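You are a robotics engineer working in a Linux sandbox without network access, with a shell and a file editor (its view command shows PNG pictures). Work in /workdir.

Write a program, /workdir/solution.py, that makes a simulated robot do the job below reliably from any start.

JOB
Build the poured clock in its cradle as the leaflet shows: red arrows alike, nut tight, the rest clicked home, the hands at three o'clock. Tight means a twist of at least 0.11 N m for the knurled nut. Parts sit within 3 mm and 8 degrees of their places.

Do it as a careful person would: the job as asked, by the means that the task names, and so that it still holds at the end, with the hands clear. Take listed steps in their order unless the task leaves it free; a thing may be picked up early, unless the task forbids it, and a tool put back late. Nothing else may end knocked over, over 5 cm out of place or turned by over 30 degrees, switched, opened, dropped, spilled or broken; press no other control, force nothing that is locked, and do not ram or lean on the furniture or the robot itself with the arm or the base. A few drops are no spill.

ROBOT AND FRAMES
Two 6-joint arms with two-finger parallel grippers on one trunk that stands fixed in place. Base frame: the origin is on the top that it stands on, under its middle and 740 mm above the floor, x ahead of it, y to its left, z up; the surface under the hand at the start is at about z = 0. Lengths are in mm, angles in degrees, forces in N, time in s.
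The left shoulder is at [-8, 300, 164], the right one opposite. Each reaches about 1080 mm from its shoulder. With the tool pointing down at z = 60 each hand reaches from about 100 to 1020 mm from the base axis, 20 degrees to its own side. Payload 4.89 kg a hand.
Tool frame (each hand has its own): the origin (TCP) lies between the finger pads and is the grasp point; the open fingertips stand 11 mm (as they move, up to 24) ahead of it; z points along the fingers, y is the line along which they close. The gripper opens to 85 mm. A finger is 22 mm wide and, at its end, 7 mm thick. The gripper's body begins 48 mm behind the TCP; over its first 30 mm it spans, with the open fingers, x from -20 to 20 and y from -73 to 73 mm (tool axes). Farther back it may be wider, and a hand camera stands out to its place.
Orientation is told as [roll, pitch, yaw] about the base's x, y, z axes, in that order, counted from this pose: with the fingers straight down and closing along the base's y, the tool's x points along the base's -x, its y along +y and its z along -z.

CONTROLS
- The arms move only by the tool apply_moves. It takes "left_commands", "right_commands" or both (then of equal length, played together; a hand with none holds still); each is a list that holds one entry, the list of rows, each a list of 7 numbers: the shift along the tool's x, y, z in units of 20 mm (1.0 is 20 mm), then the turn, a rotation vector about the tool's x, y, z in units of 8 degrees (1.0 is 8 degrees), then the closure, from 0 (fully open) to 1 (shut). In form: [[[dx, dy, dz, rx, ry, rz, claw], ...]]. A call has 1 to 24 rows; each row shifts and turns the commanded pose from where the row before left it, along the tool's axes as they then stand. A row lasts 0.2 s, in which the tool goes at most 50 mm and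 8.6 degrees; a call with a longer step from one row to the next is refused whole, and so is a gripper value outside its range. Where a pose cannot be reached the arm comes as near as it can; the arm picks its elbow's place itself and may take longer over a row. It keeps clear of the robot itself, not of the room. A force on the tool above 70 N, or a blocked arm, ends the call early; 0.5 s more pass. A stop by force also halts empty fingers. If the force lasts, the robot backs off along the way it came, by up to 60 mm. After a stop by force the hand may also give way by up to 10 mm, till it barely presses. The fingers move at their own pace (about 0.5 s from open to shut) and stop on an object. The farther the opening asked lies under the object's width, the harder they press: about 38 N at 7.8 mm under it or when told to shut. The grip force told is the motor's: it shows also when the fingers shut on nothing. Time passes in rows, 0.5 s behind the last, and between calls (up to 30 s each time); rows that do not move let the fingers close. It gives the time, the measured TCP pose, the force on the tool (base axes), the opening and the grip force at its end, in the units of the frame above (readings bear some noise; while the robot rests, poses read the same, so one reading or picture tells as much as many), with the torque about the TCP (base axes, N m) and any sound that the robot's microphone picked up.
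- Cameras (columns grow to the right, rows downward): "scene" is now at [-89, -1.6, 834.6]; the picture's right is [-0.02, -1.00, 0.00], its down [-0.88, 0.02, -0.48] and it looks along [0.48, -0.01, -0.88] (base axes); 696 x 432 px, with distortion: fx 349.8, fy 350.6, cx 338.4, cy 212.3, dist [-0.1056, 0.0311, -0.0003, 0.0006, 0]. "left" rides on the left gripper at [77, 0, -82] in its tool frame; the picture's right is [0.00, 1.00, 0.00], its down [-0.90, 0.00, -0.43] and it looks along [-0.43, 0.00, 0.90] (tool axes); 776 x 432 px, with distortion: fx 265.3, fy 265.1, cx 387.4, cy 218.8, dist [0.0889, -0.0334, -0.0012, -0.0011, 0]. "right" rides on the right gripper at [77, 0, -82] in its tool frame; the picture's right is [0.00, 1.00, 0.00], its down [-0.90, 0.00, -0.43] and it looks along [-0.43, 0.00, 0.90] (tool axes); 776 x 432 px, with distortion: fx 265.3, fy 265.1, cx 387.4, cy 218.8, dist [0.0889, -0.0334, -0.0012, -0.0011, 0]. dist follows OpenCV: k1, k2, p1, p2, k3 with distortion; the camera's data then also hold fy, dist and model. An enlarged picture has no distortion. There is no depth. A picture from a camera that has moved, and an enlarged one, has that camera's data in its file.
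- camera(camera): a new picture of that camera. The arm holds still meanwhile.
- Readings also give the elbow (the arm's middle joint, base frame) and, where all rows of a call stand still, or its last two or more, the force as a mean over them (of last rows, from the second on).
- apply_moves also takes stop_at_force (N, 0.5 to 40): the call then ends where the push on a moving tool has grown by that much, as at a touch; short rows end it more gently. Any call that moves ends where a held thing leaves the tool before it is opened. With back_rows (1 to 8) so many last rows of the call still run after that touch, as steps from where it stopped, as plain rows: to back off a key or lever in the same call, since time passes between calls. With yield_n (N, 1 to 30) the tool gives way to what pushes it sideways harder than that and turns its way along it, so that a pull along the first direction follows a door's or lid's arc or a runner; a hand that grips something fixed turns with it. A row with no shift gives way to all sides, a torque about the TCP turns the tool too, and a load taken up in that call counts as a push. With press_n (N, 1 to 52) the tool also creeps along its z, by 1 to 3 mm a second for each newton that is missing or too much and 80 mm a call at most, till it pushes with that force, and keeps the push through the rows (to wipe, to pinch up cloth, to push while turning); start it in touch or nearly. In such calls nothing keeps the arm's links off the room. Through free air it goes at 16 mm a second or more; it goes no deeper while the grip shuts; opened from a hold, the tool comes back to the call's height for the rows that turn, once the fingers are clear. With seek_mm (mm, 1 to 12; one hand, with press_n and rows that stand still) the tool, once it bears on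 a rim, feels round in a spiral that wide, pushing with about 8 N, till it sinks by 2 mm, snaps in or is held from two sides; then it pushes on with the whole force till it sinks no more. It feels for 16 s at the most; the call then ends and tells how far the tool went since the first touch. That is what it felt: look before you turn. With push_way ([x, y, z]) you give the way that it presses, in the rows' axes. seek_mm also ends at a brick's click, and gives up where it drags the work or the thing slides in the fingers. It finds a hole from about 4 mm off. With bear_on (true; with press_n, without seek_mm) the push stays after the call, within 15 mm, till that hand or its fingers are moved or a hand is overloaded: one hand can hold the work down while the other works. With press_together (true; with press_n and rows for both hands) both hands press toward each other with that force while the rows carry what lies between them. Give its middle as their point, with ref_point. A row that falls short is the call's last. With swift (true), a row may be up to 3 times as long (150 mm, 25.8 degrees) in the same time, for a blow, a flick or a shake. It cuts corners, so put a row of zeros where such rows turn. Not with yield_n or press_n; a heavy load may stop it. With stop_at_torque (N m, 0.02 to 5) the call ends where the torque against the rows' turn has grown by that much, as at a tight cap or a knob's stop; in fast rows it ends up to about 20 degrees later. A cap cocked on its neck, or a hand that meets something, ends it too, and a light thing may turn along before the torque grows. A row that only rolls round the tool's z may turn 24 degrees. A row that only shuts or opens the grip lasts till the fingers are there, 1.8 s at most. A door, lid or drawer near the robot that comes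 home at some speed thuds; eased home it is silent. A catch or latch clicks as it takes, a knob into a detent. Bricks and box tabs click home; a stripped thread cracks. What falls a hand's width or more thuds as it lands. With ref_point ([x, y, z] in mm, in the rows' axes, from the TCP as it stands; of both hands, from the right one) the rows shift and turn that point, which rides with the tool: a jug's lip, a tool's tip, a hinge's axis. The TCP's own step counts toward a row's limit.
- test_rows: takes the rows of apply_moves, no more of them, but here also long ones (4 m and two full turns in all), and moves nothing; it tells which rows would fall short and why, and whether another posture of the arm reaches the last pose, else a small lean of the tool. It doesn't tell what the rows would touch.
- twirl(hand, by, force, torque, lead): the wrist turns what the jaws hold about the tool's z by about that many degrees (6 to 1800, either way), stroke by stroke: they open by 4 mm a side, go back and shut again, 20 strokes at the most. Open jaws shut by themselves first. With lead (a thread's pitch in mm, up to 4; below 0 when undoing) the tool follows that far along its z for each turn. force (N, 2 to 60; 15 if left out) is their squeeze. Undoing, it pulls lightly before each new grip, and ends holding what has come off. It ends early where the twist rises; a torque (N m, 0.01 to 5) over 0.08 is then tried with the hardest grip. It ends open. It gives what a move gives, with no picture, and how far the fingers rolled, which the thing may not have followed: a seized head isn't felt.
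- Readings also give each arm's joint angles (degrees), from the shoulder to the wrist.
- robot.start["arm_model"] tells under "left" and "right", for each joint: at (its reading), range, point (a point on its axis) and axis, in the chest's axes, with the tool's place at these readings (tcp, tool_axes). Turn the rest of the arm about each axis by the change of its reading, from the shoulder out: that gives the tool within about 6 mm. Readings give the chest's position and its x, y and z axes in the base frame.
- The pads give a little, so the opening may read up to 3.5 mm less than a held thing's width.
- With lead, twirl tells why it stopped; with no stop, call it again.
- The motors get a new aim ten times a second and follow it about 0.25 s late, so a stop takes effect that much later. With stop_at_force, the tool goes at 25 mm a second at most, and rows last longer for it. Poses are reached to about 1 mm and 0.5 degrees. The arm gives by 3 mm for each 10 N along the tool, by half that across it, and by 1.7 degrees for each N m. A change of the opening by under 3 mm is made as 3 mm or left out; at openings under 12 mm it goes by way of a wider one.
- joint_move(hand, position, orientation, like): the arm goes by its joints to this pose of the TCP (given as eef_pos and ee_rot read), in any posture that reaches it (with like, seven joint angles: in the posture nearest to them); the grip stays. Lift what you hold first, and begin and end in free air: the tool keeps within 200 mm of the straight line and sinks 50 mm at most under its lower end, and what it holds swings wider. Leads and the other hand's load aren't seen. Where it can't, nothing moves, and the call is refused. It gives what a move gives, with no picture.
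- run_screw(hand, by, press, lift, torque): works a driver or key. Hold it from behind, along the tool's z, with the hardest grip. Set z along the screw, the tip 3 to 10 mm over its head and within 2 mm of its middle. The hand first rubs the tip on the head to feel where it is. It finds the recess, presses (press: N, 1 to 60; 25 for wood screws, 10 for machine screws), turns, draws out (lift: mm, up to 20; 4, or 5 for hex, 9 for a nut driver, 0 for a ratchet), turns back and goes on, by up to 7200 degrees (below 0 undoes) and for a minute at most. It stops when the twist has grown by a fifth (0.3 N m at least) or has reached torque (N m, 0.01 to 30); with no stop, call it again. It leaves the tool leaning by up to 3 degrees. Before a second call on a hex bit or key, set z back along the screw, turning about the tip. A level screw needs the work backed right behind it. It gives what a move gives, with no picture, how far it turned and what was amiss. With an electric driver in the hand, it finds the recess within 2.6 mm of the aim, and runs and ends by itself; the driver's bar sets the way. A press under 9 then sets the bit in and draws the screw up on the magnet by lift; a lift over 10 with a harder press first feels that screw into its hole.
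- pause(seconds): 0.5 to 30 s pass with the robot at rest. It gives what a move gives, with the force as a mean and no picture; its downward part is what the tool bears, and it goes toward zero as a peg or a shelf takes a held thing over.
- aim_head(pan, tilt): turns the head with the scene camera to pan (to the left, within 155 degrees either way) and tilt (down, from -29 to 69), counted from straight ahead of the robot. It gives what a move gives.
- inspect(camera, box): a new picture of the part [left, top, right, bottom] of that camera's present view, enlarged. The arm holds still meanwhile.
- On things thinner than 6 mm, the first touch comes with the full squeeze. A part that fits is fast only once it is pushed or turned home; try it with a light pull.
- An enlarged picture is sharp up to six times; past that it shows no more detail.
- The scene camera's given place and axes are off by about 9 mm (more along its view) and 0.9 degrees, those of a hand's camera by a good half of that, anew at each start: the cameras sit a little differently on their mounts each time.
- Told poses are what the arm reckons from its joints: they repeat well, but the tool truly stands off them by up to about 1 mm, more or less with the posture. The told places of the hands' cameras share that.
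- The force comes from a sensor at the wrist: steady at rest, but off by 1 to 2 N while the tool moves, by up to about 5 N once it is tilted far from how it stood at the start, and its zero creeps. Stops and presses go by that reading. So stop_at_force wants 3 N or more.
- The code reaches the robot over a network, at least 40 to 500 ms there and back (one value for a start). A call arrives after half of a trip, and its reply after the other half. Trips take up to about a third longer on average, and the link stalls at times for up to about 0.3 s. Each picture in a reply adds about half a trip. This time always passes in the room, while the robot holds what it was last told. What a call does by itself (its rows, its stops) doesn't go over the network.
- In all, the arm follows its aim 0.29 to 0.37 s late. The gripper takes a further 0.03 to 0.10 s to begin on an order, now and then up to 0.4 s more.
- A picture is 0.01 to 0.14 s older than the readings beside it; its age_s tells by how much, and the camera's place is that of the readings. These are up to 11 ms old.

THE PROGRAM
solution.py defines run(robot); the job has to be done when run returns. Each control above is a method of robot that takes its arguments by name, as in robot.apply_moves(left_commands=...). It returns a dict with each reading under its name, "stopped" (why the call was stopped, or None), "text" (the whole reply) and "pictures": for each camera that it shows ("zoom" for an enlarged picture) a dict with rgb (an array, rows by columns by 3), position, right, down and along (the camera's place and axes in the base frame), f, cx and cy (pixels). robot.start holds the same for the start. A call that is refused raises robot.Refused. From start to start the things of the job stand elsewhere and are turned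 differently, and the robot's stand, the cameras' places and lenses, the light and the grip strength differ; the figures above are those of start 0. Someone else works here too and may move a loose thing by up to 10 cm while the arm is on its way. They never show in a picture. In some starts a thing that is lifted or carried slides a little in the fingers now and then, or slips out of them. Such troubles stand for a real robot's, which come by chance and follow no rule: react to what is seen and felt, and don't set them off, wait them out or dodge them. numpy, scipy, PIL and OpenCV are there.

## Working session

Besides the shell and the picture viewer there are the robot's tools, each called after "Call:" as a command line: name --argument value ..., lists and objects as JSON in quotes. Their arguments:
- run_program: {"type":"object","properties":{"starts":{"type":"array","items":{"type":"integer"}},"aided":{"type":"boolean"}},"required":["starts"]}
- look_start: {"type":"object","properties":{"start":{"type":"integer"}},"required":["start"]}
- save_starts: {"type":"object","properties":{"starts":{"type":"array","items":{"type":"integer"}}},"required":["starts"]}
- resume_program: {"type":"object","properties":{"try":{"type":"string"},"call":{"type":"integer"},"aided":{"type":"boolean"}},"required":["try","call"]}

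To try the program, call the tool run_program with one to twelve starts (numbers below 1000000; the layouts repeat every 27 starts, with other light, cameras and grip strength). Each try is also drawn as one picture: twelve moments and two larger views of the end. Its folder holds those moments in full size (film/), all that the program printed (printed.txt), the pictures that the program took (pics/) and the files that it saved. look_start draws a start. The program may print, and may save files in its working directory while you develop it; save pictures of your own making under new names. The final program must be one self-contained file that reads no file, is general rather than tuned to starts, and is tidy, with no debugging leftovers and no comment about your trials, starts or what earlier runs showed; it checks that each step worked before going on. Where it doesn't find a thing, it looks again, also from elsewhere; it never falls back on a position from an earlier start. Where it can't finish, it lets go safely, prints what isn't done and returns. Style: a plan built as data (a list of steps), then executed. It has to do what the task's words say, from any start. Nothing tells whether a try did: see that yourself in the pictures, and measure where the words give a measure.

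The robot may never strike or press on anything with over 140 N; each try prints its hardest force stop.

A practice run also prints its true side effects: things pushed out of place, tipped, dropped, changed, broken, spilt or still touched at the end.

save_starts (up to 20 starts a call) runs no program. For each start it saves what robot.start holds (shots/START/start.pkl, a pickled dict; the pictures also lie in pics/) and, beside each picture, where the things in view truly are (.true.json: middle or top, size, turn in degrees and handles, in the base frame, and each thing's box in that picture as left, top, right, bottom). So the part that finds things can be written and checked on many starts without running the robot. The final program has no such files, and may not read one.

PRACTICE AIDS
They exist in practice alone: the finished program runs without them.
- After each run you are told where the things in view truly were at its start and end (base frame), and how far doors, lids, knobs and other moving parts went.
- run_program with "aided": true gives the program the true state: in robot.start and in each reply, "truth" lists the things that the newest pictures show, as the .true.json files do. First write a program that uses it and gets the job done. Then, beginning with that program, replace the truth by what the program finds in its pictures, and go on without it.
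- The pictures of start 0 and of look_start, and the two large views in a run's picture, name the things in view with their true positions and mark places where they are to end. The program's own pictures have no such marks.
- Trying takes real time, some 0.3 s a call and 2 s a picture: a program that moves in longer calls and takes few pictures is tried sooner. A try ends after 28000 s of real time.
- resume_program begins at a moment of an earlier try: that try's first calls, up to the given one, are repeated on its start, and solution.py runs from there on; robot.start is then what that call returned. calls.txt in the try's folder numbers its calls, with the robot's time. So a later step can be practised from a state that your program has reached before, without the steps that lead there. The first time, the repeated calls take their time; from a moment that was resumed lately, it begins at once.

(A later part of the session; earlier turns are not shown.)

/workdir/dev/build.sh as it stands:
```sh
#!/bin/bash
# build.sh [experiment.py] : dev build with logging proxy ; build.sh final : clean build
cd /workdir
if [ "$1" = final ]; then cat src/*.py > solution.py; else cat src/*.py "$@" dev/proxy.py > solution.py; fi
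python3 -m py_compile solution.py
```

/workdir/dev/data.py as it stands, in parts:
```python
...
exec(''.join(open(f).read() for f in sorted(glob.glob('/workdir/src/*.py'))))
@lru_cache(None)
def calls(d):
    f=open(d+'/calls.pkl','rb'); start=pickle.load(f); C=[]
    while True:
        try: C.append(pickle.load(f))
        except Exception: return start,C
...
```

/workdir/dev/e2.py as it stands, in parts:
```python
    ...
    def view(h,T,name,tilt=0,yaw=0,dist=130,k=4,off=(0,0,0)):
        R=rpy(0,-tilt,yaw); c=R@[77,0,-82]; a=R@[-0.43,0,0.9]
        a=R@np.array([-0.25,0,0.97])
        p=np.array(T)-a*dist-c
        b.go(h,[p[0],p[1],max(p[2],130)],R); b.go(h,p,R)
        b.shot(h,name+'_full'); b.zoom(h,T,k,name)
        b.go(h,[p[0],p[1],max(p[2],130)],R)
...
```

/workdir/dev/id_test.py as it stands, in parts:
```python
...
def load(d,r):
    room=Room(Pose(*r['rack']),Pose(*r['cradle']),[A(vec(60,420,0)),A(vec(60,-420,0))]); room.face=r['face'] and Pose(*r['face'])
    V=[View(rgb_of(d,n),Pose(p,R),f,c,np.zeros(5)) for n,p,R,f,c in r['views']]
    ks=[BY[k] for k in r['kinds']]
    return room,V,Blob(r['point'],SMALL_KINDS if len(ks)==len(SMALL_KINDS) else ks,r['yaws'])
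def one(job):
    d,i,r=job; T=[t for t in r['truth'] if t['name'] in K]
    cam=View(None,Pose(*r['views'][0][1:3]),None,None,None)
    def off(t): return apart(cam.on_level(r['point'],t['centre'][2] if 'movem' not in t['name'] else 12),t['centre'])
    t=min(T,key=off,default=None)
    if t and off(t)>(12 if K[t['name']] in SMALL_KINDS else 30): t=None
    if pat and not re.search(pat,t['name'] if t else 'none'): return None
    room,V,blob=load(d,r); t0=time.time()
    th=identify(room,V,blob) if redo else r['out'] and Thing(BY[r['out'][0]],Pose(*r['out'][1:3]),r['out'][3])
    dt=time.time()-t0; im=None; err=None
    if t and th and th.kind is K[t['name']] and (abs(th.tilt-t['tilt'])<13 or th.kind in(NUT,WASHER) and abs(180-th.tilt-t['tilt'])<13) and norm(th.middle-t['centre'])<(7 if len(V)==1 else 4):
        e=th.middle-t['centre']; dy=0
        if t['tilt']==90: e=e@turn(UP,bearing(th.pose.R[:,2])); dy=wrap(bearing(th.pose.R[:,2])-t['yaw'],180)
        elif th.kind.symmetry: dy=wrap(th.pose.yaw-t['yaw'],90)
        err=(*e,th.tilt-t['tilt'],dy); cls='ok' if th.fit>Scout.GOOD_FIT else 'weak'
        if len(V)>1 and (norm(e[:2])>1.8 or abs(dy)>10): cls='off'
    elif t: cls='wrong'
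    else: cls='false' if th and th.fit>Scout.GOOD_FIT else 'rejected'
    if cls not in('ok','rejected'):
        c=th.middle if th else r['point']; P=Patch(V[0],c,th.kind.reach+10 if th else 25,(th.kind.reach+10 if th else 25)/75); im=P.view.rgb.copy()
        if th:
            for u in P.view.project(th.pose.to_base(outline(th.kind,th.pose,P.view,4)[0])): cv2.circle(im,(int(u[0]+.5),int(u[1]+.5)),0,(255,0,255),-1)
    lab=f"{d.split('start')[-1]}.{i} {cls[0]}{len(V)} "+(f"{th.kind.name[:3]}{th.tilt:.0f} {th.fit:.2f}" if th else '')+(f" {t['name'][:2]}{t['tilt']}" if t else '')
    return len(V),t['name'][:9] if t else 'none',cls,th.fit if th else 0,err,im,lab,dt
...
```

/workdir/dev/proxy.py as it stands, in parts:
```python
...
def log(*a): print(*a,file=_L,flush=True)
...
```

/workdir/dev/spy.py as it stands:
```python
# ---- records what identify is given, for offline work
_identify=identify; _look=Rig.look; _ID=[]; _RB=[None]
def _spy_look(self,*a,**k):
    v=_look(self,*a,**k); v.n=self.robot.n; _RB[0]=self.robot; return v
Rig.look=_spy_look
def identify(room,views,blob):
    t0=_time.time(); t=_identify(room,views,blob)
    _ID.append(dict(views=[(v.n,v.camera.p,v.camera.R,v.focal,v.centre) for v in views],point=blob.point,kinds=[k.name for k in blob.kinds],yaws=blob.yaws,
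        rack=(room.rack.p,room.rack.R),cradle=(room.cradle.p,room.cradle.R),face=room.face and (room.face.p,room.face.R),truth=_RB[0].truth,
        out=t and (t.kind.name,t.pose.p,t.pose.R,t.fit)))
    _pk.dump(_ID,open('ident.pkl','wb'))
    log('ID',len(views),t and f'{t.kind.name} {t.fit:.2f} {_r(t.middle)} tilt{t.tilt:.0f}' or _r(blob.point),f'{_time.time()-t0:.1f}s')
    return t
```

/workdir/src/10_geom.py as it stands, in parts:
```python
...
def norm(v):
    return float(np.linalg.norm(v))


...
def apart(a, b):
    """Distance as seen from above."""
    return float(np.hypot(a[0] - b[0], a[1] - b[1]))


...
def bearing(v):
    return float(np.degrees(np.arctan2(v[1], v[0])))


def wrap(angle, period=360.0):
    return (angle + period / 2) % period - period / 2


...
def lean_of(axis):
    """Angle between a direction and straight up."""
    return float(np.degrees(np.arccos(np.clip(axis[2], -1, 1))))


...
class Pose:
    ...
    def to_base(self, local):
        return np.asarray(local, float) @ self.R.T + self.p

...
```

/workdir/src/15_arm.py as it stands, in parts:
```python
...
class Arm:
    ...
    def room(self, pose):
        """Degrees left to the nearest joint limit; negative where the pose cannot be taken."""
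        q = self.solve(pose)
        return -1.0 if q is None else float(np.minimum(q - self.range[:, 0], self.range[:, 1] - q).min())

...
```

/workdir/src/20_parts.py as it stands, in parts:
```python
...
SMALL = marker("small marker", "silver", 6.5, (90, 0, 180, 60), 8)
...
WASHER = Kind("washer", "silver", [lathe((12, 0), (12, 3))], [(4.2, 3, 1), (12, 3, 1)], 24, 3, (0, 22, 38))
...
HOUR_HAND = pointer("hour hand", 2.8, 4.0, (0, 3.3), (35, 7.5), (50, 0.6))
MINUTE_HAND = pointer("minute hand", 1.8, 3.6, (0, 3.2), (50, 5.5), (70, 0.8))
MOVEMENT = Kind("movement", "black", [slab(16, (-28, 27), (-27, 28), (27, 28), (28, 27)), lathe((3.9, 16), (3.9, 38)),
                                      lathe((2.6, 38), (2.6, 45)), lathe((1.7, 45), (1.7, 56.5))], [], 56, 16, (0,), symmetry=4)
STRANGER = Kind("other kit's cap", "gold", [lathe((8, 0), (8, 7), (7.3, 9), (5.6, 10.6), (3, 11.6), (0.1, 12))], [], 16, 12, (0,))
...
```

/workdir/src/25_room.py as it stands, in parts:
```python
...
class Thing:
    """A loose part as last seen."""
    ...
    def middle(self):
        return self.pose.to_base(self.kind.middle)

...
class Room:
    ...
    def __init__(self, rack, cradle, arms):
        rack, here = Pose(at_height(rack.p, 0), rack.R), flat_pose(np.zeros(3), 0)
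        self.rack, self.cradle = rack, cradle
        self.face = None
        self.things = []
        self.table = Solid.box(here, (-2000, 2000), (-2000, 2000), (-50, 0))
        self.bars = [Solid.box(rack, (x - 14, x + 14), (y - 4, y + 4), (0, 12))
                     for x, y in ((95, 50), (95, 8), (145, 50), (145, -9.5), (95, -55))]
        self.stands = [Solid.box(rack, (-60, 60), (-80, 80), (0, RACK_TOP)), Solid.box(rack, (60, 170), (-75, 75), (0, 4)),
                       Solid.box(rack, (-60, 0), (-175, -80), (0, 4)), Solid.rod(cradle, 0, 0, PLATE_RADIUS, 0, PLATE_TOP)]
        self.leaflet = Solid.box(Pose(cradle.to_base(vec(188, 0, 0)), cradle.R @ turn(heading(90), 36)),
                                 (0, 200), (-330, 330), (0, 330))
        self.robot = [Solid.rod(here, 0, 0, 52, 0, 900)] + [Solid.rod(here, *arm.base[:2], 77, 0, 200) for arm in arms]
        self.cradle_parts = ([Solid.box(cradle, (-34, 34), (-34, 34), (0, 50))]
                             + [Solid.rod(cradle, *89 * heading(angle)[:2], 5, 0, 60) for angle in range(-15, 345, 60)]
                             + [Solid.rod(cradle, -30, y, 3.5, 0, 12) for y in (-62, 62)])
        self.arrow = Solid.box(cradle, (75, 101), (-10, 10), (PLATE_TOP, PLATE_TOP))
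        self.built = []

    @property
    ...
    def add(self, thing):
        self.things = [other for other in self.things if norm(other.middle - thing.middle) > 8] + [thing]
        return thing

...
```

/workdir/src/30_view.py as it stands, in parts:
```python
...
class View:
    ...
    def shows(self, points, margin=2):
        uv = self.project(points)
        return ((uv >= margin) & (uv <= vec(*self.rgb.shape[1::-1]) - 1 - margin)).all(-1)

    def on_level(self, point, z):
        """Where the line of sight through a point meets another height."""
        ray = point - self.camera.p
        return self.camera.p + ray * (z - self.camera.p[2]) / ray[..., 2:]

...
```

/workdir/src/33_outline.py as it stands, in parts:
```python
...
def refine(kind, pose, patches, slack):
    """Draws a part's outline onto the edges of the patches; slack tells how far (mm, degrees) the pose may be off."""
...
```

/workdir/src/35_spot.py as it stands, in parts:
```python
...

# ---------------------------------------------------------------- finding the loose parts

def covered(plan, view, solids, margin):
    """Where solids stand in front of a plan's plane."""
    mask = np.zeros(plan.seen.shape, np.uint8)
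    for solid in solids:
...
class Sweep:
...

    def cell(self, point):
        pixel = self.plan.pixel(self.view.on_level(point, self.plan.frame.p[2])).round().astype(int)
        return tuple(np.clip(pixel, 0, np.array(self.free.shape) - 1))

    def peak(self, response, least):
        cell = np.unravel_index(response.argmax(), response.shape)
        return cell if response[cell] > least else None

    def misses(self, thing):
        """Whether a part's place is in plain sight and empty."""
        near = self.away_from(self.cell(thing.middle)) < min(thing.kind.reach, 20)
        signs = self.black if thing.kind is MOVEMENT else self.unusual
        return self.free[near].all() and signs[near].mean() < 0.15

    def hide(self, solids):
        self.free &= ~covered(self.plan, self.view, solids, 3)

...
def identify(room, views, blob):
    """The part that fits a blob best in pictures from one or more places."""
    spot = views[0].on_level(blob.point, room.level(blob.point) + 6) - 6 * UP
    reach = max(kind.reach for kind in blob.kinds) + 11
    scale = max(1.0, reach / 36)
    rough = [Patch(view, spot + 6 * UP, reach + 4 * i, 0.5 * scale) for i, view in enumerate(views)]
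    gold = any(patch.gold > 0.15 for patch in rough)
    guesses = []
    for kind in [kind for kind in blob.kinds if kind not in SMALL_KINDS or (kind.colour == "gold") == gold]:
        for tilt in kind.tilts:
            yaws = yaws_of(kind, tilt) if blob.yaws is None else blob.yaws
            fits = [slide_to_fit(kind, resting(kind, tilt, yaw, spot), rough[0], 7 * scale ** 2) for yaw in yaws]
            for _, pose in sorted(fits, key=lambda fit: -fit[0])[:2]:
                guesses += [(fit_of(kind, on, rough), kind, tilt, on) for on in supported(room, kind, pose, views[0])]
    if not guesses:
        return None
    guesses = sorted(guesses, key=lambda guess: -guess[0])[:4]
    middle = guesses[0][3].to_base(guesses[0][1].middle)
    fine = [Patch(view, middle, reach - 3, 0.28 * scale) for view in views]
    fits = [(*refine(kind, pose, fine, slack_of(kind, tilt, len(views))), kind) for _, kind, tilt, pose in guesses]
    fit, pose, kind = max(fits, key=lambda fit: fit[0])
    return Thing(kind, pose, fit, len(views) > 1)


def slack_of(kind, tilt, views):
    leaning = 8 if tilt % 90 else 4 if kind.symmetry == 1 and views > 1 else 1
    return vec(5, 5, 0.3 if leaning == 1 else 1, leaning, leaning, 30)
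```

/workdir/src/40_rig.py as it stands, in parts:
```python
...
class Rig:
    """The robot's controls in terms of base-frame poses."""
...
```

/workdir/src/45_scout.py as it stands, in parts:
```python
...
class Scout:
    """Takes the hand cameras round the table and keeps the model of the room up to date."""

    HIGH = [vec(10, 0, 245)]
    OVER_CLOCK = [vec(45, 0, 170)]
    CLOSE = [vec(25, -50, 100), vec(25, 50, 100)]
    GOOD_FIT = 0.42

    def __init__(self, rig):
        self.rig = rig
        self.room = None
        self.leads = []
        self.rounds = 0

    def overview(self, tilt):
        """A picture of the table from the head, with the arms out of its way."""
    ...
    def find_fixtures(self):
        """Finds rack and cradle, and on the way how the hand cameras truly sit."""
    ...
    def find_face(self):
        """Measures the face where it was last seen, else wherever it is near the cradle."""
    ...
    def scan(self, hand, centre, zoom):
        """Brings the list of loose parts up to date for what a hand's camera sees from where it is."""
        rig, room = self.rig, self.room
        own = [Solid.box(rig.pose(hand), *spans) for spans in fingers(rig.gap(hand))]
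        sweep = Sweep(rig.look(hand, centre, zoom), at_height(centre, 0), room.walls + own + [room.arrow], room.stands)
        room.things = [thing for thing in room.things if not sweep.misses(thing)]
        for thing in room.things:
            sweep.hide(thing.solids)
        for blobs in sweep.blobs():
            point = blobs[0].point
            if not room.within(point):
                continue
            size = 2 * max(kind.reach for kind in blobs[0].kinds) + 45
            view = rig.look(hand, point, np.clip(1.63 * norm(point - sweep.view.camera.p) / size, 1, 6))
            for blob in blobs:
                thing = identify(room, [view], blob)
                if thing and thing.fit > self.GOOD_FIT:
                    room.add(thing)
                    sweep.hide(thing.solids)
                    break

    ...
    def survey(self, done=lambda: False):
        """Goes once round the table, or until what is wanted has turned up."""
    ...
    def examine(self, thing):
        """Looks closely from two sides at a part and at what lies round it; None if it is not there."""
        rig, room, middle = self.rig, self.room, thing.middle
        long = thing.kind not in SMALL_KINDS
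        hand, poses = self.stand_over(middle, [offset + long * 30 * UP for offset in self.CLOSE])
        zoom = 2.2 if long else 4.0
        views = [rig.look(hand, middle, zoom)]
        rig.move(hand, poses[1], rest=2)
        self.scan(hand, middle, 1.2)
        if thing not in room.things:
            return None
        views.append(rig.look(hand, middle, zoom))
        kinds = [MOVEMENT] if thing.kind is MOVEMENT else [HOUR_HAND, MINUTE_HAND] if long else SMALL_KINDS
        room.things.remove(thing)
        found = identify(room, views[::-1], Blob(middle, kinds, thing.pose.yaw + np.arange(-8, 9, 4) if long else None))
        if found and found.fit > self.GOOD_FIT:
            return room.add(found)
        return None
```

```bash
cd /workdir && cat dev/e7.py dev/e8.py dev/e9.py dev/e10.py dev/e12.py dev/e13.py dev/e14.py
```

```text
def run(robot):
    rig=Rig(robot); rack=calibrate(rig)
    cr=flat_pose(rack.to_base(vec(45,220,-14)),rack.yaw); cr.p[2]=0
    checkpoint(rig,cr=cr,rack=rack)
    t=truth(robot,'clock movement')[0]; c=vec(*t['centre'][:2],0); h='left'
    yaw=wrap(t['yaw'],90)
    rig.set_gap(h,72)
    G=Pose(at_height(c,3+tip_ahead(56)),tool_down(yaw))
    rig.travel(h,G.shifted(UP*90),rest=2); snap(rig,'mov',h,c+UP*20,2.2)
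    rig.move(h,G.shifted(UP*20)); rig.move(h,G,stop_at_force=8)
    rig.grip(h,0); snap(rig,'movheld',h,c+UP*20,1.5)
    N=Pose(at_height(cr.p,G.p[2]+40),tool_down(cr.yaw-90))
    rig.travel(h,N.shifted(UP*16),rest=2); snap(rig,'over',h,cr.p+UP*55,1.5)
    log(rig.move(h,N.shifted(-UP*6),step=3,stop_at_force=6))
    rig.call('pause',seconds=0.5)
    rig.grip(h,70); rig.move(h,N.shifted(UP*90),rest=2); snap(rig,'placed',h,cr.p+UP*55,2.2)
    rig.travel(h,Pose(at_height(cr.p,150),tool_axes(cr.yaw,35)).shifted(vec(20,0,0)),rest=2); snap(rig,'placed2',h,cr.p+UP*65,3)
    rig.park(h)
    checkpoint(rig,cr=cr,rack=rack)
def run(robot):
    d=restore(robot,'/workdir/runs/012_start0/cp_64.pkl'); rig=d['rig']; cr=d['cr']
    t=truth(robot,'poured clock face')[0]; f=flat_pose(vec(*t['centre'][:2],69),0)
    rig.travel('left',holding(vec(45,0,170),f.p,tool_down(0)),rest=2)
    v=snap(rig,'face','left',f.p,1.3); f=by_arrow(v,face_from_rings([v],face_in(v,f,150))[0]); log('FACE',f.p,f.yaw)
    swing=wrap(cr.yaw-f.yaw)
    g=60; r0=np.sqrt(100**2-(g/2)**2)+11; z=57+tip_ahead(g)
    def hands(c,a,r,dz=0): return {h:Pose(at_height(c,z+dz)+SIDE[h]*r*heading(a),tool_down(a if h=='right' else a+180)) for h in HANDS}
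    def room(a): return min(rig.arms[h].room(hands(f.p+(cr.p-f.p)*t,a+swing*t,r0,45)[h]) for t in np.linspace(0,1,9) for h in HANDS)
    log([(a,round(room(a))) for a in range(30,200,10)])
    a=90-swing/2
    for h in ('left','right'):
        rig.set_gap(h,g); rig.travel(h,hands(f.p,a,r0+8,70)[h])
    def both(A,step=20,rest=0,**kw):
        n=max(len(rig.line(rig.aim[h],A[h],step)) for h in HANDS)
        return rig.play({h:[Pose(rig.aim[h].p+(A[h].p-rig.aim[h].p)*t,A[h].R) for t in np.arange(1,n+1)/n] for h in HANDS},rest,**kw)
    both(hands(f.p,a,r0+8,0),rest=1)
    for h in HANDS: snap(rig,'pre',h)
    for r in (2,1,0,-1,-2,-3): both(hands(f.p,a,r0+r,0),step=2,rest=2)
    checkpoint(rig,cr=cr,f=f,a=a)
    both(hands(f.p,a,r0-3,10),step=5,rest=2)
    both(hands(f.p,a,r0-3,50),step=10,rest=2)
    for h in HANDS: snap(rig,'lift',h)
    n=20
    rig.play({h:[hands(f.p+(cr.p-f.p)*t,a+swing*t,r0-3,50)[h] for t in np.arange(1,n+1)/n] for h in HANDS},rest=2)
    V=[snap(rig,'over',h,cr.p+UP*119,1.3) for h in HANDS]
    snap(rig,'over','scene',cr.p+UP*119,3)
    g2,n=face_from_rings(V,flat_pose(at_height(cr.p,119),cr.yaw),False); log('HELD',g2.p,g2.R[:,2],g2.yaw,n,cr.p)
    checkpoint(rig,cr=cr,f=f,a=a)
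    c=cr.p+at_height(cr.p-g2.p,0)
    log(both(hands(c,a+swing,r0-3,-3),step=4,stop_at_force=6))
    rig.call('pause',seconds=0.5)
    for h in HANDS: snap(rig,'down',h)
    checkpoint(rig,cr=cr,f=f,a=a)
def run(robot):
    d=restore(robot,'/workdir/runs/013_start0/cp_92.pkl'); rig=d['rig']; cr=d['cr']
    rig.play({h:[Pose(rig.aim[h].to_base(vec(k,0,0)),rig.aim[h].R) for k in (1,2,3,5,8,12)] for h in HANDS})
    rig.play({h:rig.line(rig.aim[h],rig.aim[h].shifted(UP*80)) for h in HANDS})
    rig.park('left'); h='right'
    rig.travel(h,holding(vec(45,0,170),cr.p+UP*69,tool_down(0)),rest=2)
    v=snap(rig,'face',h,cr.p+UP*69,1.3); f=by_arrow(v,face_from_rings([v],flat_pose(cr.p+UP*69,0),False)[0]); log('FACE',f.p,f.yaw,f.R[:,2])
    c=vec(309,9.3,0)
    t=truth(robot,'dial washer')[0]; w=vec(*t['centre'][:2],12)
    rig.set_gap(h,36)
    G=Pose(w+UP*(tip_ahead(24)-3),tool_down(0))
    rig.travel(h,G.shifted(UP*60),rest=2); rig.settle(h,G.shifted(UP*60)); snap(rig,'washer',h,w,4)
    rig.move(h,G.shifted(UP*12)); rig.move(h,G,stop_at_force=6); rig.grip(h,0)
    N=Pose(at_height(c,69+tip_ahead(24)),tool_down(0))
    rig.travel(h,N.shifted(UP*36),rest=2,height=165); snap(rig,'washerover',h,c+UP*100,3)
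    log(rig.move(h,N.shifted(-UP*2),step=4,stop_at_force=5)); snap(rig,'washerdown',h,c+UP*75,3)
    rig.grip(h,34)
    t=truth(robot,'knurled nut')[0]; w=vec(*t['centre'][:2],0)
    G=Pose(w+UP*(tip_ahead(20)+1),tool_down(90))
    rig.travel(h,G.shifted(UP*60),rest=2); rig.settle(h,G.shifted(UP*60)); snap(rig,'nut',h,w,4)
    rig.move(h,G.shifted(UP*12)); rig.move(h,G,stop_at_force=6); rig.grip(h,0)
    N=Pose(at_height(c,72+tip_ahead(20)+1),tool_down(0))
    rig.travel(h,N.shifted(UP*33),rest=2,height=165); snap(rig,'nutover',h,c+UP*100,3)
    log(rig.move(h,N.shifted(-UP*1),step=4,stop_at_force=5)); snap(rig,'nutdown',h,c+UP*80,3)
    checkpoint(rig,cr=cr,c=c)
    for k in range(2):
        o=rig.call('twirl',hand=h,by=720,force=15,torque=0.16,lead=1.0); log(o['text'][-500:]); snap(rig,'twirl',h,c+UP*80,3)
    checkpoint(rig,cr=cr,c=c)
def run(robot):
    d=restore(robot,'/workdir/runs/015_start0/cp_128.pkl'); rig=d['rig']; cr=d['cr']; c=d['c']; h='right'
    rig.aim[h]=rig.pose(h); rig.set_gap(h,30)
    P=Pose(at_height(c,99.3),tool_down(0)); rig.move(h,P,rest=2)
    o=rig.call('twirl',hand=h,by=1100,force=15,torque=0.16,lead=1.0); snap(rig,'twirl',h,c+UP*80,3)
    rig.aim[h]=rig.pose(h); rig.set_gap(h,30)
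    rig.move(h,rig.aim[h].shifted(UP*60))
    P=holding(vec(45,0,170),cr.p+UP*69,tool_down(0)); rig.travel(h,P,rest=2); rig.settle(h,P)
    v=snap(rig,'face',h,cr.p+UP*69,1.3); f=by_arrow(v,face_from_rings([v],flat_pose(cr.p+UP*69,0))[0]); log('FACE',f.p,f.yaw,f.R[:,2])
    checkpoint(rig,cr=cr,c=c,f=f)
    w=vec(408,-332,0); rig.set_gap(h,30)
    G=Pose(w+UP*(tip_ahead(18)+9),tool_down(0))
    rig.travel(h,G.shifted(UP*60),rest=2); rig.settle(h,G.shifted(UP*60)); snap(rig,'large',h,w,4)
    rig.move(h,G.shifted(UP*12)); rig.move(h,G,stop_at_force=6); rig.grip(h,0)
    s=f.to_base(SOCKETS[3])
    N=Pose(s+UP*(tip_ahead(18)+2),tool_down(0))
    rig.travel(h,N.shifted(UP*11),rest=2); rig.settle(h,N.shifted(UP*11)); snap(rig,'largeover',h,s+UP*10,4)
    checkpoint(rig,cr=cr,c=c,f=f)
    for F in (5,15,30):
        log(rig.move(h,N.shifted(-UP*6),step=2,stop_at_force=F)); snap(rig,'largedown',h,s+UP*10,4)
    rig.grip(h,28); rig.move(h,N.shifted(UP*50),rest=1); snap(rig,'largedone',h,s,4)
    checkpoint(rig,cr=cr,c=c,f=f)
def run(robot):
    d=restore(robot,'/workdir/runs/016_start0/cp_135.pkl'); rig=d['rig']; cr=d['cr']; c=d['c']; f=d['f']
    g,t='right','left'
    for w,k,off in ((vec(362,-397,0),11,vec(0,0,0)),(vec(306,-367,0),10,vec(1.5,0,0))):
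        rig.set_gap(g,14)
        rig.travel(g,holding(vec(0,0,80),w,tool_down(0)),rest=2); v1=snap(rig,'small',g,w,4)
        p=xfit(SMALL,[v1],w,[90]); a=bearing(p.R[:,2])
        yaw=wrap(a,180); camside=abs(wrap(yaw-a))>90
        def G(p): 
            a=bearing(p.R[:,2]); return Pose(at_height(p.p-12.5*p.R[:,2],1.2+24.5),tool_down(yaw+wrap(a-yaw,180)))
        rig.travel(g,G(p).shifted(UP*35),rest=2); v2=snap(rig,'small2',g,w,4)
        p=xfit(SMALL,[v2,v1],at_height(p.to_base(SMALL.middle),0),[90])
        rig.move(g,G(p).shifted(UP*15),rest=1); rig.settle(g,G(p).shifted(UP*15))
        log(rig.move(g,G(p),stop_at_force=6)); snap(rig,'down',g,p.p,5); rig.grip(g,0); snap(rig,'gripped',g,p.p,5)
        M=vec(330,-20,200); ax=unit(vec(0,1,1))
        local=vec((1 if camside else -1)*12.5,0,24.5+1.2-6.5)
        H=holding(local,M,leaning(-90,45,-90 if camside else 90))
        rig.travel(g,H,rest=2); rig.settle(g,H)
        rig.set_gap(t,24)
        T=holding(vec(0,0,24.5+2.5),M,leaning(90,45,0))
        rig.travel(t,T.shifted(ax*35),rest=2,height=230); rig.settle(t,T.shifted(ax*35))
        snap(rig,'meet',t,M,4); snap(rig,'meet',g,M,3); snap(rig,'meet','scene',M,5)
        log(rig.move(t,T,stop_at_force=5)); snap(rig,'meet2',t,M,4)
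        rig.grip(t,0); rig.call('pause',seconds=0.5); snap(rig,'both',t,M,4); snap(rig,'both',g,M,3)
        rig.grip(g,16); rig.move(g,H.shifted(vec(0,-40,0)-ax*10)); snap(rig,'taken',t,M,4); snap(rig,'taken',g,M,3)
        rig.travel(g,Pose(vec(330,-380,200),tool_down(0)))
        s=f.to_base(SOCKETS[k])+off
        N=Pose(s+UP*(24.5+2.5),tool_down(0))
        rig.travel(t,N.shifted(UP*11),rest=2); rig.settle(t,N.shifted(UP*11)); snap(rig,'over',t,s+UP*8,5)
        checkpoint(rig,cr=cr,c=c,f=f)
        log(rig.move(t,N.shifted(-UP*3),step=2,stop_at_force=4)); snap(rig,'touch',t,s+UP*8,5)
        rig.play({t:[rig.aim[t]]*4},press_n=8)
        rig.play({t:[rig.aim[t]]*4},press_n=26)
        rig.grip(t,22); rig.move(t,N.shifted(UP*50),rest=1); snap(rig,'done',t,s,5)
        rig.travel(t,Pose(vec(330,330,220),tool_down(0)))
    checkpoint(rig,cr=cr,c=c,f=f)
def run(robot):
    d=restore(robot,'/workdir/runs/018_start0/cp_226.pkl'); rig=d['rig']; cr=d['cr']; c=d['c']; f=d['f']
    h='left'; rig.aim[h]=rig.pose(h); rig.set_gap(h,0)
    def up(h,dz):
        rig.move(h,rig.aim[h].shifted(UP*dz),rest=2); rig.aim[h]=rig.pose(h)
    for k,F in ((11,35),(10,52)):
        s=f.to_base(SOCKETS[k]); N=Pose(s+UP*(24.3+9.5),tool_down(0))
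        rig.travel(h,N.shifted(UP*8),rest=2); rig.settle(h,N.shifted(UP*8))
        rig.move(h,N.shifted(-UP*2),step=2,stop_at_force=4)
        rig.play({h:[rig.aim[h]]*10},press_n=F)
        rig.play({h:[rig.aim[h]]*5},press_n=3)
        up(h,30)
        rig.travel(h,N.shifted(UP*8),rest=2); rig.settle(h,N.shifted(UP*8))
        rig.move(h,N.shifted(-UP*2),step=2,stop_at_force=4); up(h,30)
    rig.park(h); h='right'
    rack=cr.p-vec(45,220,0); c=f.p
    log('CENTRE',c)
    for kind,w,z,yaw in ((HOUR_HAND,rack+vec(95,28,12),82,-90),(MINUTE_HAND,rack+vec(145,18,12),89,0),(CAP,rack+vec(141,-60,4),95.5,None)):
        rig.set_gap(h,28)
        rig.travel(h,holding(vec(0,0,90),w,tool_down(0)),rest=2); v1=snap(rig,'part',h,w,2.5)
        p=xfit(kind,[v1],w,[0]); y0=p.yaw if yaw is not None else 0
        def G(p): return Pose(p.p+UP*(tip_ahead(kind.width)+1.2),tool_down(p.yaw if yaw is not None else 0))
        rig.travel(h,G(p).shifted(UP*45),rest=2); v2=snap(rig,'part2',h,p.to_base(kind.middle),2.5)
        p=xfit(kind,[v2,v1],at_height(p.to_base(kind.middle),w[2]),[0])
        rig.move(h,G(p).shifted(UP*12),rest=1); rig.settle(h,G(p).shifted(UP*12))
        log(rig.move(h,G(p),stop_at_force=6)); rig.grip(h,0); snap(rig,'gripped',h,p.p,4)
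        N=Pose(at_height(c,z+tip_ahead(kind.width)+1.2),tool_down(yaw or 0))
        A=N.shifted(UP*(104-z))
        rig.travel(h,A,rest=2); rig.settle(h,A); snap(rig,'over',h,at_height(c,100),5)
        checkpoint(rig,cr=cr,c=c,f=f)
        log(rig.move(h,N.shifted(-UP*3),step=3,stop_at_force=4)); snap(rig,'touch',h,at_height(c,100),5)
        rig.play({h:[rig.aim[h]]*4},press_n=8)
        rig.play({h:[rig.aim[h]]*8},press_n=18)
        rig.play({h:[rig.aim[h]]*8},press_n=30)
        rig.play({h:[rig.aim[h]]*5},press_n=3)
        rig.grip(h,26); up(h,50); snap(rig,'done',h,at_height(c,95),4)
    rig.travel(h,holding(vec(0,0,40),at_height(c,90),tool_axes(-90,55)),rest=2); snap(rig,'side',h,at_height(c,90),5)
    checkpoint(rig,cr=cr,c=c,f=f)
def run(robot):
    d=restore(robot,'/workdir/runs/019_start0/cp_286.pkl'); rig=d['rig']; cr=d['cr']; c=d['c']; f=d['f']
    def up(h,dz):
        rig.move(h,rig.aim[h].shifted(UP*dz),rest=2); rig.aim[h]=rig.pose(h)
    h='right'
    rack=cr.p-vec(45,220,0); c=f.p
    for kind,w,z,yaw in ((MINUTE_HAND,rack+vec(145,18,12),89,0),(CAP,rack+vec(141,-60,4),95.5,None)):
        N=Pose(at_height(c,z+tip_ahead(kind.width)+1.2),tool_down(yaw or 0))
        A=N.shifted(UP*(104-z))
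        if kind is CAP:
            rig.set_gap(h,28)
            rig.travel(h,holding(vec(0,0,90),w,tool_down(0)),rest=2); v1=snap(rig,'part',h,w,2.5)
            p=xfit(kind,[v1],w,[0]); y0=p.yaw if yaw is not None else 0
            def G(p): return Pose(p.p+UP*(tip_ahead(kind.width)+1.2),tool_down(p.yaw if yaw is not None else 0))
            rig.move(h,G(p).shifted(UP*12),rest=1); rig.settle(h,G(p).shifted(UP*12))
            log(rig.move(h,G(p),stop_at_force=6)); rig.grip(h,0); snap(rig,'gripped',h,p.p,4)
            A=A.shifted(vec(-0.5,1,0)); N=N.shifted(vec(-0.5,1,0))
            rig.travel(h,A,rest=2); rig.settle(h,A); snap(rig,'over',h,at_height(c,100),5)
        checkpoint(rig,cr=cr,c=c,f=f)
        log(rig.move(h,N.shifted(-UP*3),step=3,stop_at_force=4)); snap(rig,'touch',h,at_height(c,100),5)
        rig.play({h:[rig.aim[h]]*4},press_n=9,seek_mm=4); snap(rig,'seek',h,at_height(c,100),5)
        checkpoint(rig,cr=cr,c=c,f=f)
        rig.play({h:[rig.aim[h]]*8},press_n=18)
        rig.play({h:[rig.aim[h]]*5},press_n=3)
        rig.grip(h,26); up(h,50); snap(rig,'done',h,at_height(c,95),4)
    rig.travel(h,holding(vec(0,0,40),at_height(c,90),tool_axes(-90,-40)),rest=2); snap(rig,'side',h,at_height(c,90),5)
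    checkpoint(rig,cr=cr,c=c,f=f)
```

View /workdir/start0/pics/000_scene.png

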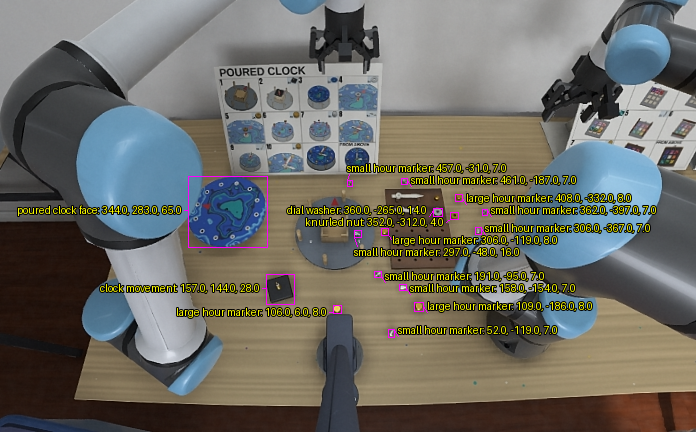

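```bash
cd /workdir && ls dev/ tmp/ | tr '\n' ' ' && ls shots/1 shots/1/pics && python3 - <<'E'
import json,glob,numpy as np,cv2
L={}
for s in range(27):
    T={}
    for f in glob.glob(f'shots/{s}/pics/*.true.json'):
        j=json.load(open(f)); j=j if isinstance(j,list) else j.get('things',j)
        for t in j: T[(t['name'],tuple(t['centre']))]=t
    L[s]=list(T.values())
print(L[1][0])
print([len(v) for v in L.values()])
print([[tuple(int(x) for x in t['centre'][:2]) for t in v if 'movem' in t['name']] for v in L.values()])
E
```

```text
dev/: build.sh data.py e1.py e10.py e11.py e12.py e13.py e14.py e15.py e2.py e3.py e4.py e5.py e6.py e7.py e8.py e9.py fit_test.py id_test.py lg.sh lib0.py mont.py proxy.py snaps.py spy.py vis0.py x0.py  tmp/: a.png b.png m0.png m1.png m2.png m3.png m4.png rackobs.pkl t.py t2.py shots/1:
pics
start.pkl

shots/1/pics:
000_left.json
000_left.png
000_left.true.json
000_right.json
000_right.png
000_right.true.json
000_scene.json
000_scene.png
000_scene.true.json
{'name': 'clock movement', 'centre': [214.0, 264.0, 28.0], 'size': [56.0, 56.0, 56.0], 'yaw': 114.0, 'tilt': 0, 'foot_top_z': [0.0, 57.0]}
[16, 16, 16, 16, 16, 16, 16, 16, 16, 16, 16, 16, 16, 16, 16, 16, 16, 16, 16, 16, 16, 16, 16, 16, 16, 16, 16]
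[[(157, 144)], [(214, 264)], [(249, 197)], [(129, -44)], [(82, 80)], [(208, 44)], [(150, 291)], [(127, 189)], [(202, 54)], [(136, 210)], [(248, 195)], [(180, 348)], [(166, 155)], [(86, 214)], [(226, 23)], [(99, 118)], [], [(152, -57)], [(223, 411)], [(80, 157)], [(67, 160)], [(51, 136)], [(187, 288)], [(177, 191)], [(150, 249)], [(320, 224)], [(365, 306)]]
```

```bash
cd /workdir && grep -v -e test_ -e inspe runs/021_start1/log.txt | sed -n '/FACE/,$p' | cut -c1-110 | head -70; grep CRADLE runs/021_start1/log.txt
```

```text
FACE [424.36364426 372.06446204  68.96858583] 50.15571417798598
56 apply t=81.9  L6 p[461.2 240.2 244.9] r[0.1 0.0 0.0] F[-0.2 -0.3 -0.2] g85.2/0 
ID 1 small marker 0.58 [500.6 22.6 6.5] tilt90 0.2s
ID 1 small marker 0.57 [330.0 4.0 6.5] tilt90 0.2s
ID 1 small marker 0.50 [361.5 168.9 15.5] tilt90 0.2s
ID 1 small marker 0.59 [408.5 127.4 15.1] tilt62 0.2s
ID 1 small marker 0.39 [425.7 174.4 8.2] tilt0 0.2s
ID 1 small marker 0.41 [452.4 87.7 15.3] tilt55 0.2s
ID 1 small marker 0.32 [332.3 201.6 15.3] tilt62 0.2s
66 apply t=88.4  L8 p[460.8 0.5 244.2] r[0.1 -0.1 0.1] F[-0.3 -0.9 -0.1] g85.2/0 
ID 1 large marker 0.86 [513.4 -129.5 8.2] tilt1 0.2s
ID 1 hour hand 0.50 [410.3 -79.6 15.3] tilt0 0.3s
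ID 1 minute hand 0.55 [460.7 -92.0 15.3] tilt0 0.2s
ID 1 washer 0.83 [410.5 -164.9 13.6] tilt1 0.2s
ID 1 small marker 0.52 [439.2 -228.9 6.5] tilt90 0.2s
ID 1 cap 0.94 [519.4 -168.8 5.0] tilt0 0.2s
ID 1 small marker 0.45 [327.3 -198.9 6.1] tilt65 0.2s
76 apply t=94.8  L7 p[250.7 0.9 244.5] r[0.1 -0.1 0.0] F[-1.1 -0.3 -0.4] g85.2/0 
ID 1 movement 0.61 [212.9 264.4 28.0] tilt1 0.3s
ID 1 nut 0.85 [188.6 -197.9 4.0] tilt0 0.2s
ID 1 large marker 0.81 [168.3 75.0 8.3] tilt180 0.2s
ID 1 large marker 0.86 [242.2 -160.3 8.9] tilt90 0.2s
ID 1 small marker 0.55 [218.2 137.5 6.5] tilt90 0.2s
ID 1 small marker 0.59 [140.4 -190.0 6.5] tilt90 0.2s
ID 1 washer 0.22 [273.4 147.8 14.8] tilt25 0.2s
86 apply t=101.4  L8 p[250.4 240.3 244.6] r[0.1 -0.1 0.0] F[-0.6 0.6 -0.5] g85.2/0 
ID 1 small marker 0.27 [347.1 208.9 15.3] tilt62 0.2s
ID 1 small marker 0.28 [309.6 463.2 6.5] tilt90 0.2s
ID 1 small marker 0.45 [425.3 178.5 15.2] tilt59 0.2s
ID 1 small marker 0.38 [337.7 201.3 15.2] tilt56 0.2s
93 apply t=106.2  L7 p[61.1 170.3 244.3] r[0.1 -0.2 0.0] F[-1.0 -0.4 -0.3] g85.2/0 
ID 1 small marker 0.26 [-73.7 356.6 6.2] tilt59 0.2s
ID 1 washer 0.45 [-59.0 377.2 8.6] tilt46 0.2s
ID 1 small marker 0.35 [-87.0 318.3 6.3] tilt59 0.2s
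ID 1 small marker 0.27 [-74.8 359.1 6.2] tilt56 0.2s
ID 1 washer 0.48 [266.4 174.0 17.5] tilt50 0.2s
ID 1 washer 0.48 [247.1 100.0 17.6] tilt44 0.2s
ID 1 washer 0.47 [251.1 82.9 17.5] tilt49 0.2s
103 apply t=113.9  L14 p[332.1 600.6 359.3] r[-0.2 0.0 0.0] F[-0.6 -0.3 -0.1] g85.2/0 
105 apply t=117.1  R11 p[460.3 -270.8 243.3] r[0.1 0.1 -0.3] F[0.8 1.1 -0.1] g85.2/0 
ID 1 large marker 0.87 [429.5 -342.5 8.2] tilt0 0.2s
ID 1 other kit's cap 0.87 [407.1 -406.5 6.0] tilt0 0.2s
ID 1 other kit's cap 0.86 [455.4 -406.3 6.0] tilt0 0.2s
ID 1 other kit's cap 0.86 [358.6 -406.6 6.1] tilt0 0.2s
ID 1 small marker 0.50 [327.2 -200.3 6.5] tilt90 0.2s
ID 1 large marker 0.59 [309.6 -405.6 7.1] tilt46 0.2s
114 apply t=122.8  R7 p[250.6 -270.3 243.3] r[0.1 0.1 -0.3] F[-0.6 0.2 -0.2] g85.2/0 
ID 1 large marker 0.88 [241.2 -161.0 8.9] tilt90 0.2s
ID 1 small marker 0.63 [138.8 -190.4 6.0] tilt70 0.2s
119 apply t=126.9  R8 p[60.7 -170.9 243.7] r[0.1 0.1 -0.3] F[-0.3 0.6 0.1] g85.2/0 
ID 1 nut 0.87 [187.8 -198.2 4.0] tilt0 0.2s
ID 1 large marker 0.85 [170.6 77.3 8.3] tilt180 0.2s
ID 1 small marker 0.35 [-52.8 -385.0 6.3] tilt65 0.2s
ID 1 cap 0.29 [-52.8 -362.7 6.0] tilt90 0.2s
ID 1 washer 0.42 [-68.6 -368.3 8.6] tilt50 0.2s
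ID 1 washer 0.53 [259.8 51.0 14.8] tilt33 0.2s
ID 1 small marker 0.37 [-5.1 -196.6 6.2] tilt55 0.2s
ID 1 nut 0.30 [-51.8 -355.4 9.8] tilt90 0.2s
ID 1 washer 0.51 [253.8 63.4 14.8] tilt35 0.2s
ID 1 washer 0.32 [-82.5 -353.2 8.6] tilt45 0.2s
ID 1 cap 0.21 [-74.8 -354.6 6.0] tilt90 0.2s
ID 1 washer 0.45 [254.2 81.4 8.6] tilt38 0.2s
134 apply t=136.8  R13 p[384.2 -358.0 104.9] r[0.1 0.1 -0.2] F[0.9 0.1 -0.3] g85.2/0 
136 apply t=138.9  R5 p[384.4 -457.9 104.7] r[0.1 0.1 -0.3] F[0.1 -0.2 -0.4] g85.2/0 
ID 1 washer 0.61 [357.7 -199.6 8.6] tilt36 0.2s
ID 2 other kit's cap 0.84 [358.6 -404.9 6.6] tilt0 0.3s
141 apply t=142.8  R7 p[433.1 -357.6 104.6] r[0.1 0.1 -0.2] F[0.8 0.3 -0.3] g85.2/0 
143 apply t=144.9  R5 p[433.3 -457.2 104.4] r[0.1 0.1 -0.3] F[0.3 -0.1 -0.1] g85.2/0 
ID 2 other kit's cap 0.85 [406.3 -405.3 6.5] tilt0 0.3s
147 apply t=148.3  R7 p[481.2 -357.4 104.8] r[0.1 0.1 -0.3] F[0.8 0.5 -0.1] g85.2/0 
CRADLE [359.80558773 110.51001576   0.        ] 0.15824742414379664
```

```bash
cd /workdir && python3 - <<'E'
import re
s=open('src/35_spot.py').read()
old=s[s.index("    def cell(self, point):"):s.index("    def peak(self")]
s=s.replace(old,"")
old=s[s.index("    def misses(self"):s.index("    def hide(self")]
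s=s.replace(old,'''    def misses(self, thing):
        """Whether a part's place is in plain sight and empty."""
        spot = self.view.on_level(thing.middle, self.plan.frame.p[2])
        near = np.linalg.norm(self.plan.points - spot, axis=-1) < min(thing.kind.reach, 20)
        signs = self.black if thing.kind is MOVEMENT else self.unusual
        return apart(spot, self.plan.frame.p) < 200 and self.free[near].all() and signs[near].mean() < 0.15

''')
s=s.replace('''    """The part that fits a blob best in pictures from one or more places."""''','''    """The part that fits a blob best in pictures from one or more places; None if no part fits well."""''')
old=s[s.index("    fits = [(*refine("):s.index("def slack_of")]
s=s.replace(old,'''    things = []
    for _, kind, tilt, pose in guesses:
        fit, pose = refine(kind, pose, fine, slack_of(kind, tilt, len(views)))
        if abs(lean_of(pose.R[:, 2]) - tilt) < 20 and views[0].shows(pose.to_base(kind.points)).all():
            things.append(Thing(kind, pose, fit - unlikeliness(kind, tilt) / len(views), len(views) > 1))
    best = max(things, key=lambda thing: thing.fit, default=None)
    return best if best and best.fit > LEAST_FIT.get(best.kind, 0.62) else None


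def unlikeliness(kind, tilt):
    """What is taken off the fit of an attitude in which a part seldom comes to rest."""
    return 0.0 if tilt == kind.tilts[0] or kind is WASHER else 0.07 if tilt % 90 else 0.04


''')
s=s.replace('''# ---------------------------------------------------------------- finding the loose parts
''','''# ---------------------------------------------------------------- finding the loose parts

LEAST_FIT = {SMALL: 0.44, HOUR_HAND: 0.38, MINUTE_HAND: 0.38, MOVEMENT: 0.42, WASHER: 0.66}

''')
open('src/35_spot.py','w').write(s)
s=open('src/45_scout.py').read()
s=s.replace("    GOOD_FIT = 0.42\n","").replace("        self.leads = []\n","")
s=s.replace('''                thing = identify(room, [view], blob)
                if thing and thing.fit > self.GOOD_FIT:
''','''                if thing := identify(room, [view], blob):
''')
s=s.replace('''        if found and found.fit > self.GOOD_FIT:
            return room.add(found)
        return None
''','''        return found and room.add(found)
''')
open('src/45_scout.py','w').write(s)
s=open('dev/id_test.py').read()
s=s.replace("cls='ok' if th.fit>Scout.GOOD_FIT else 'weak'","cls='ok'").replace("cls='false' if th and th.fit>Scout.GOOD_FIT else 'rejected'","cls='false' if th else 'rejected'")
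s=s.replace("dy=wrap(bearing(th.pose.R[:,2])-t['yaw'],180)","dy=wrap(bearing(th.pose.R[:,2])-t['yaw'],90)")
s=s.replace("d,i,r=job; T=[t for t in r['truth'] if t['name'] in K]","d,i,r=job; T=[t for t in alltruth(d) if t['name'] in K]")
s=s.replace("def one(job):","""@lru_cache(None)
def alltruth(d): return list({(t['name'],tuple(t['centre'])):t for c in calls(d)[1] if isinstance(c[3],dict) for t in c[3].get('truth') or []}.values())
def one(job):""")
open('dev/id_test.py','w').write(s)
E
cat > dev/e15.py <<'E'
def run(robot):
    rig=Rig(robot); sc=Scout(rig); sc.find_fixtures(); log('CRADLE',sc.room.cradle.p,sc.room.cradle.yaw)
    f=sc.find_face(); log('FACE',f.p,f.yaw)
    sc.survey()
    def census(): 
        import collections; c=collections.Counter(t.kind.name[:3] for t in sc.room.things); return ''.join(f'{k}{v}' for k,v in sorted(c.items()))
    print(robot.n,census())
    for t in sorted(sc.room.things,key=lambda t:t.middle[1]):
        if t in sc.room.things and t.kind is not STRANGER:
            try: sc.examine(t)
            except Trouble as e: log('TROUBLE',e)
    print(census())
    r=sc.room
    _pk.dump(([(t.kind.name,t.pose.p,t.pose.R,t.fit) for t in r.things],list(robot.known.values()),[(p.p,p.R) for p in (r.rack,r.cradle,r.face)]),open('things.pkl','wb'))
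E
dev/build.sh dev/x0.py dev/spy.py dev/e15.py
```

```text
(no output)
```

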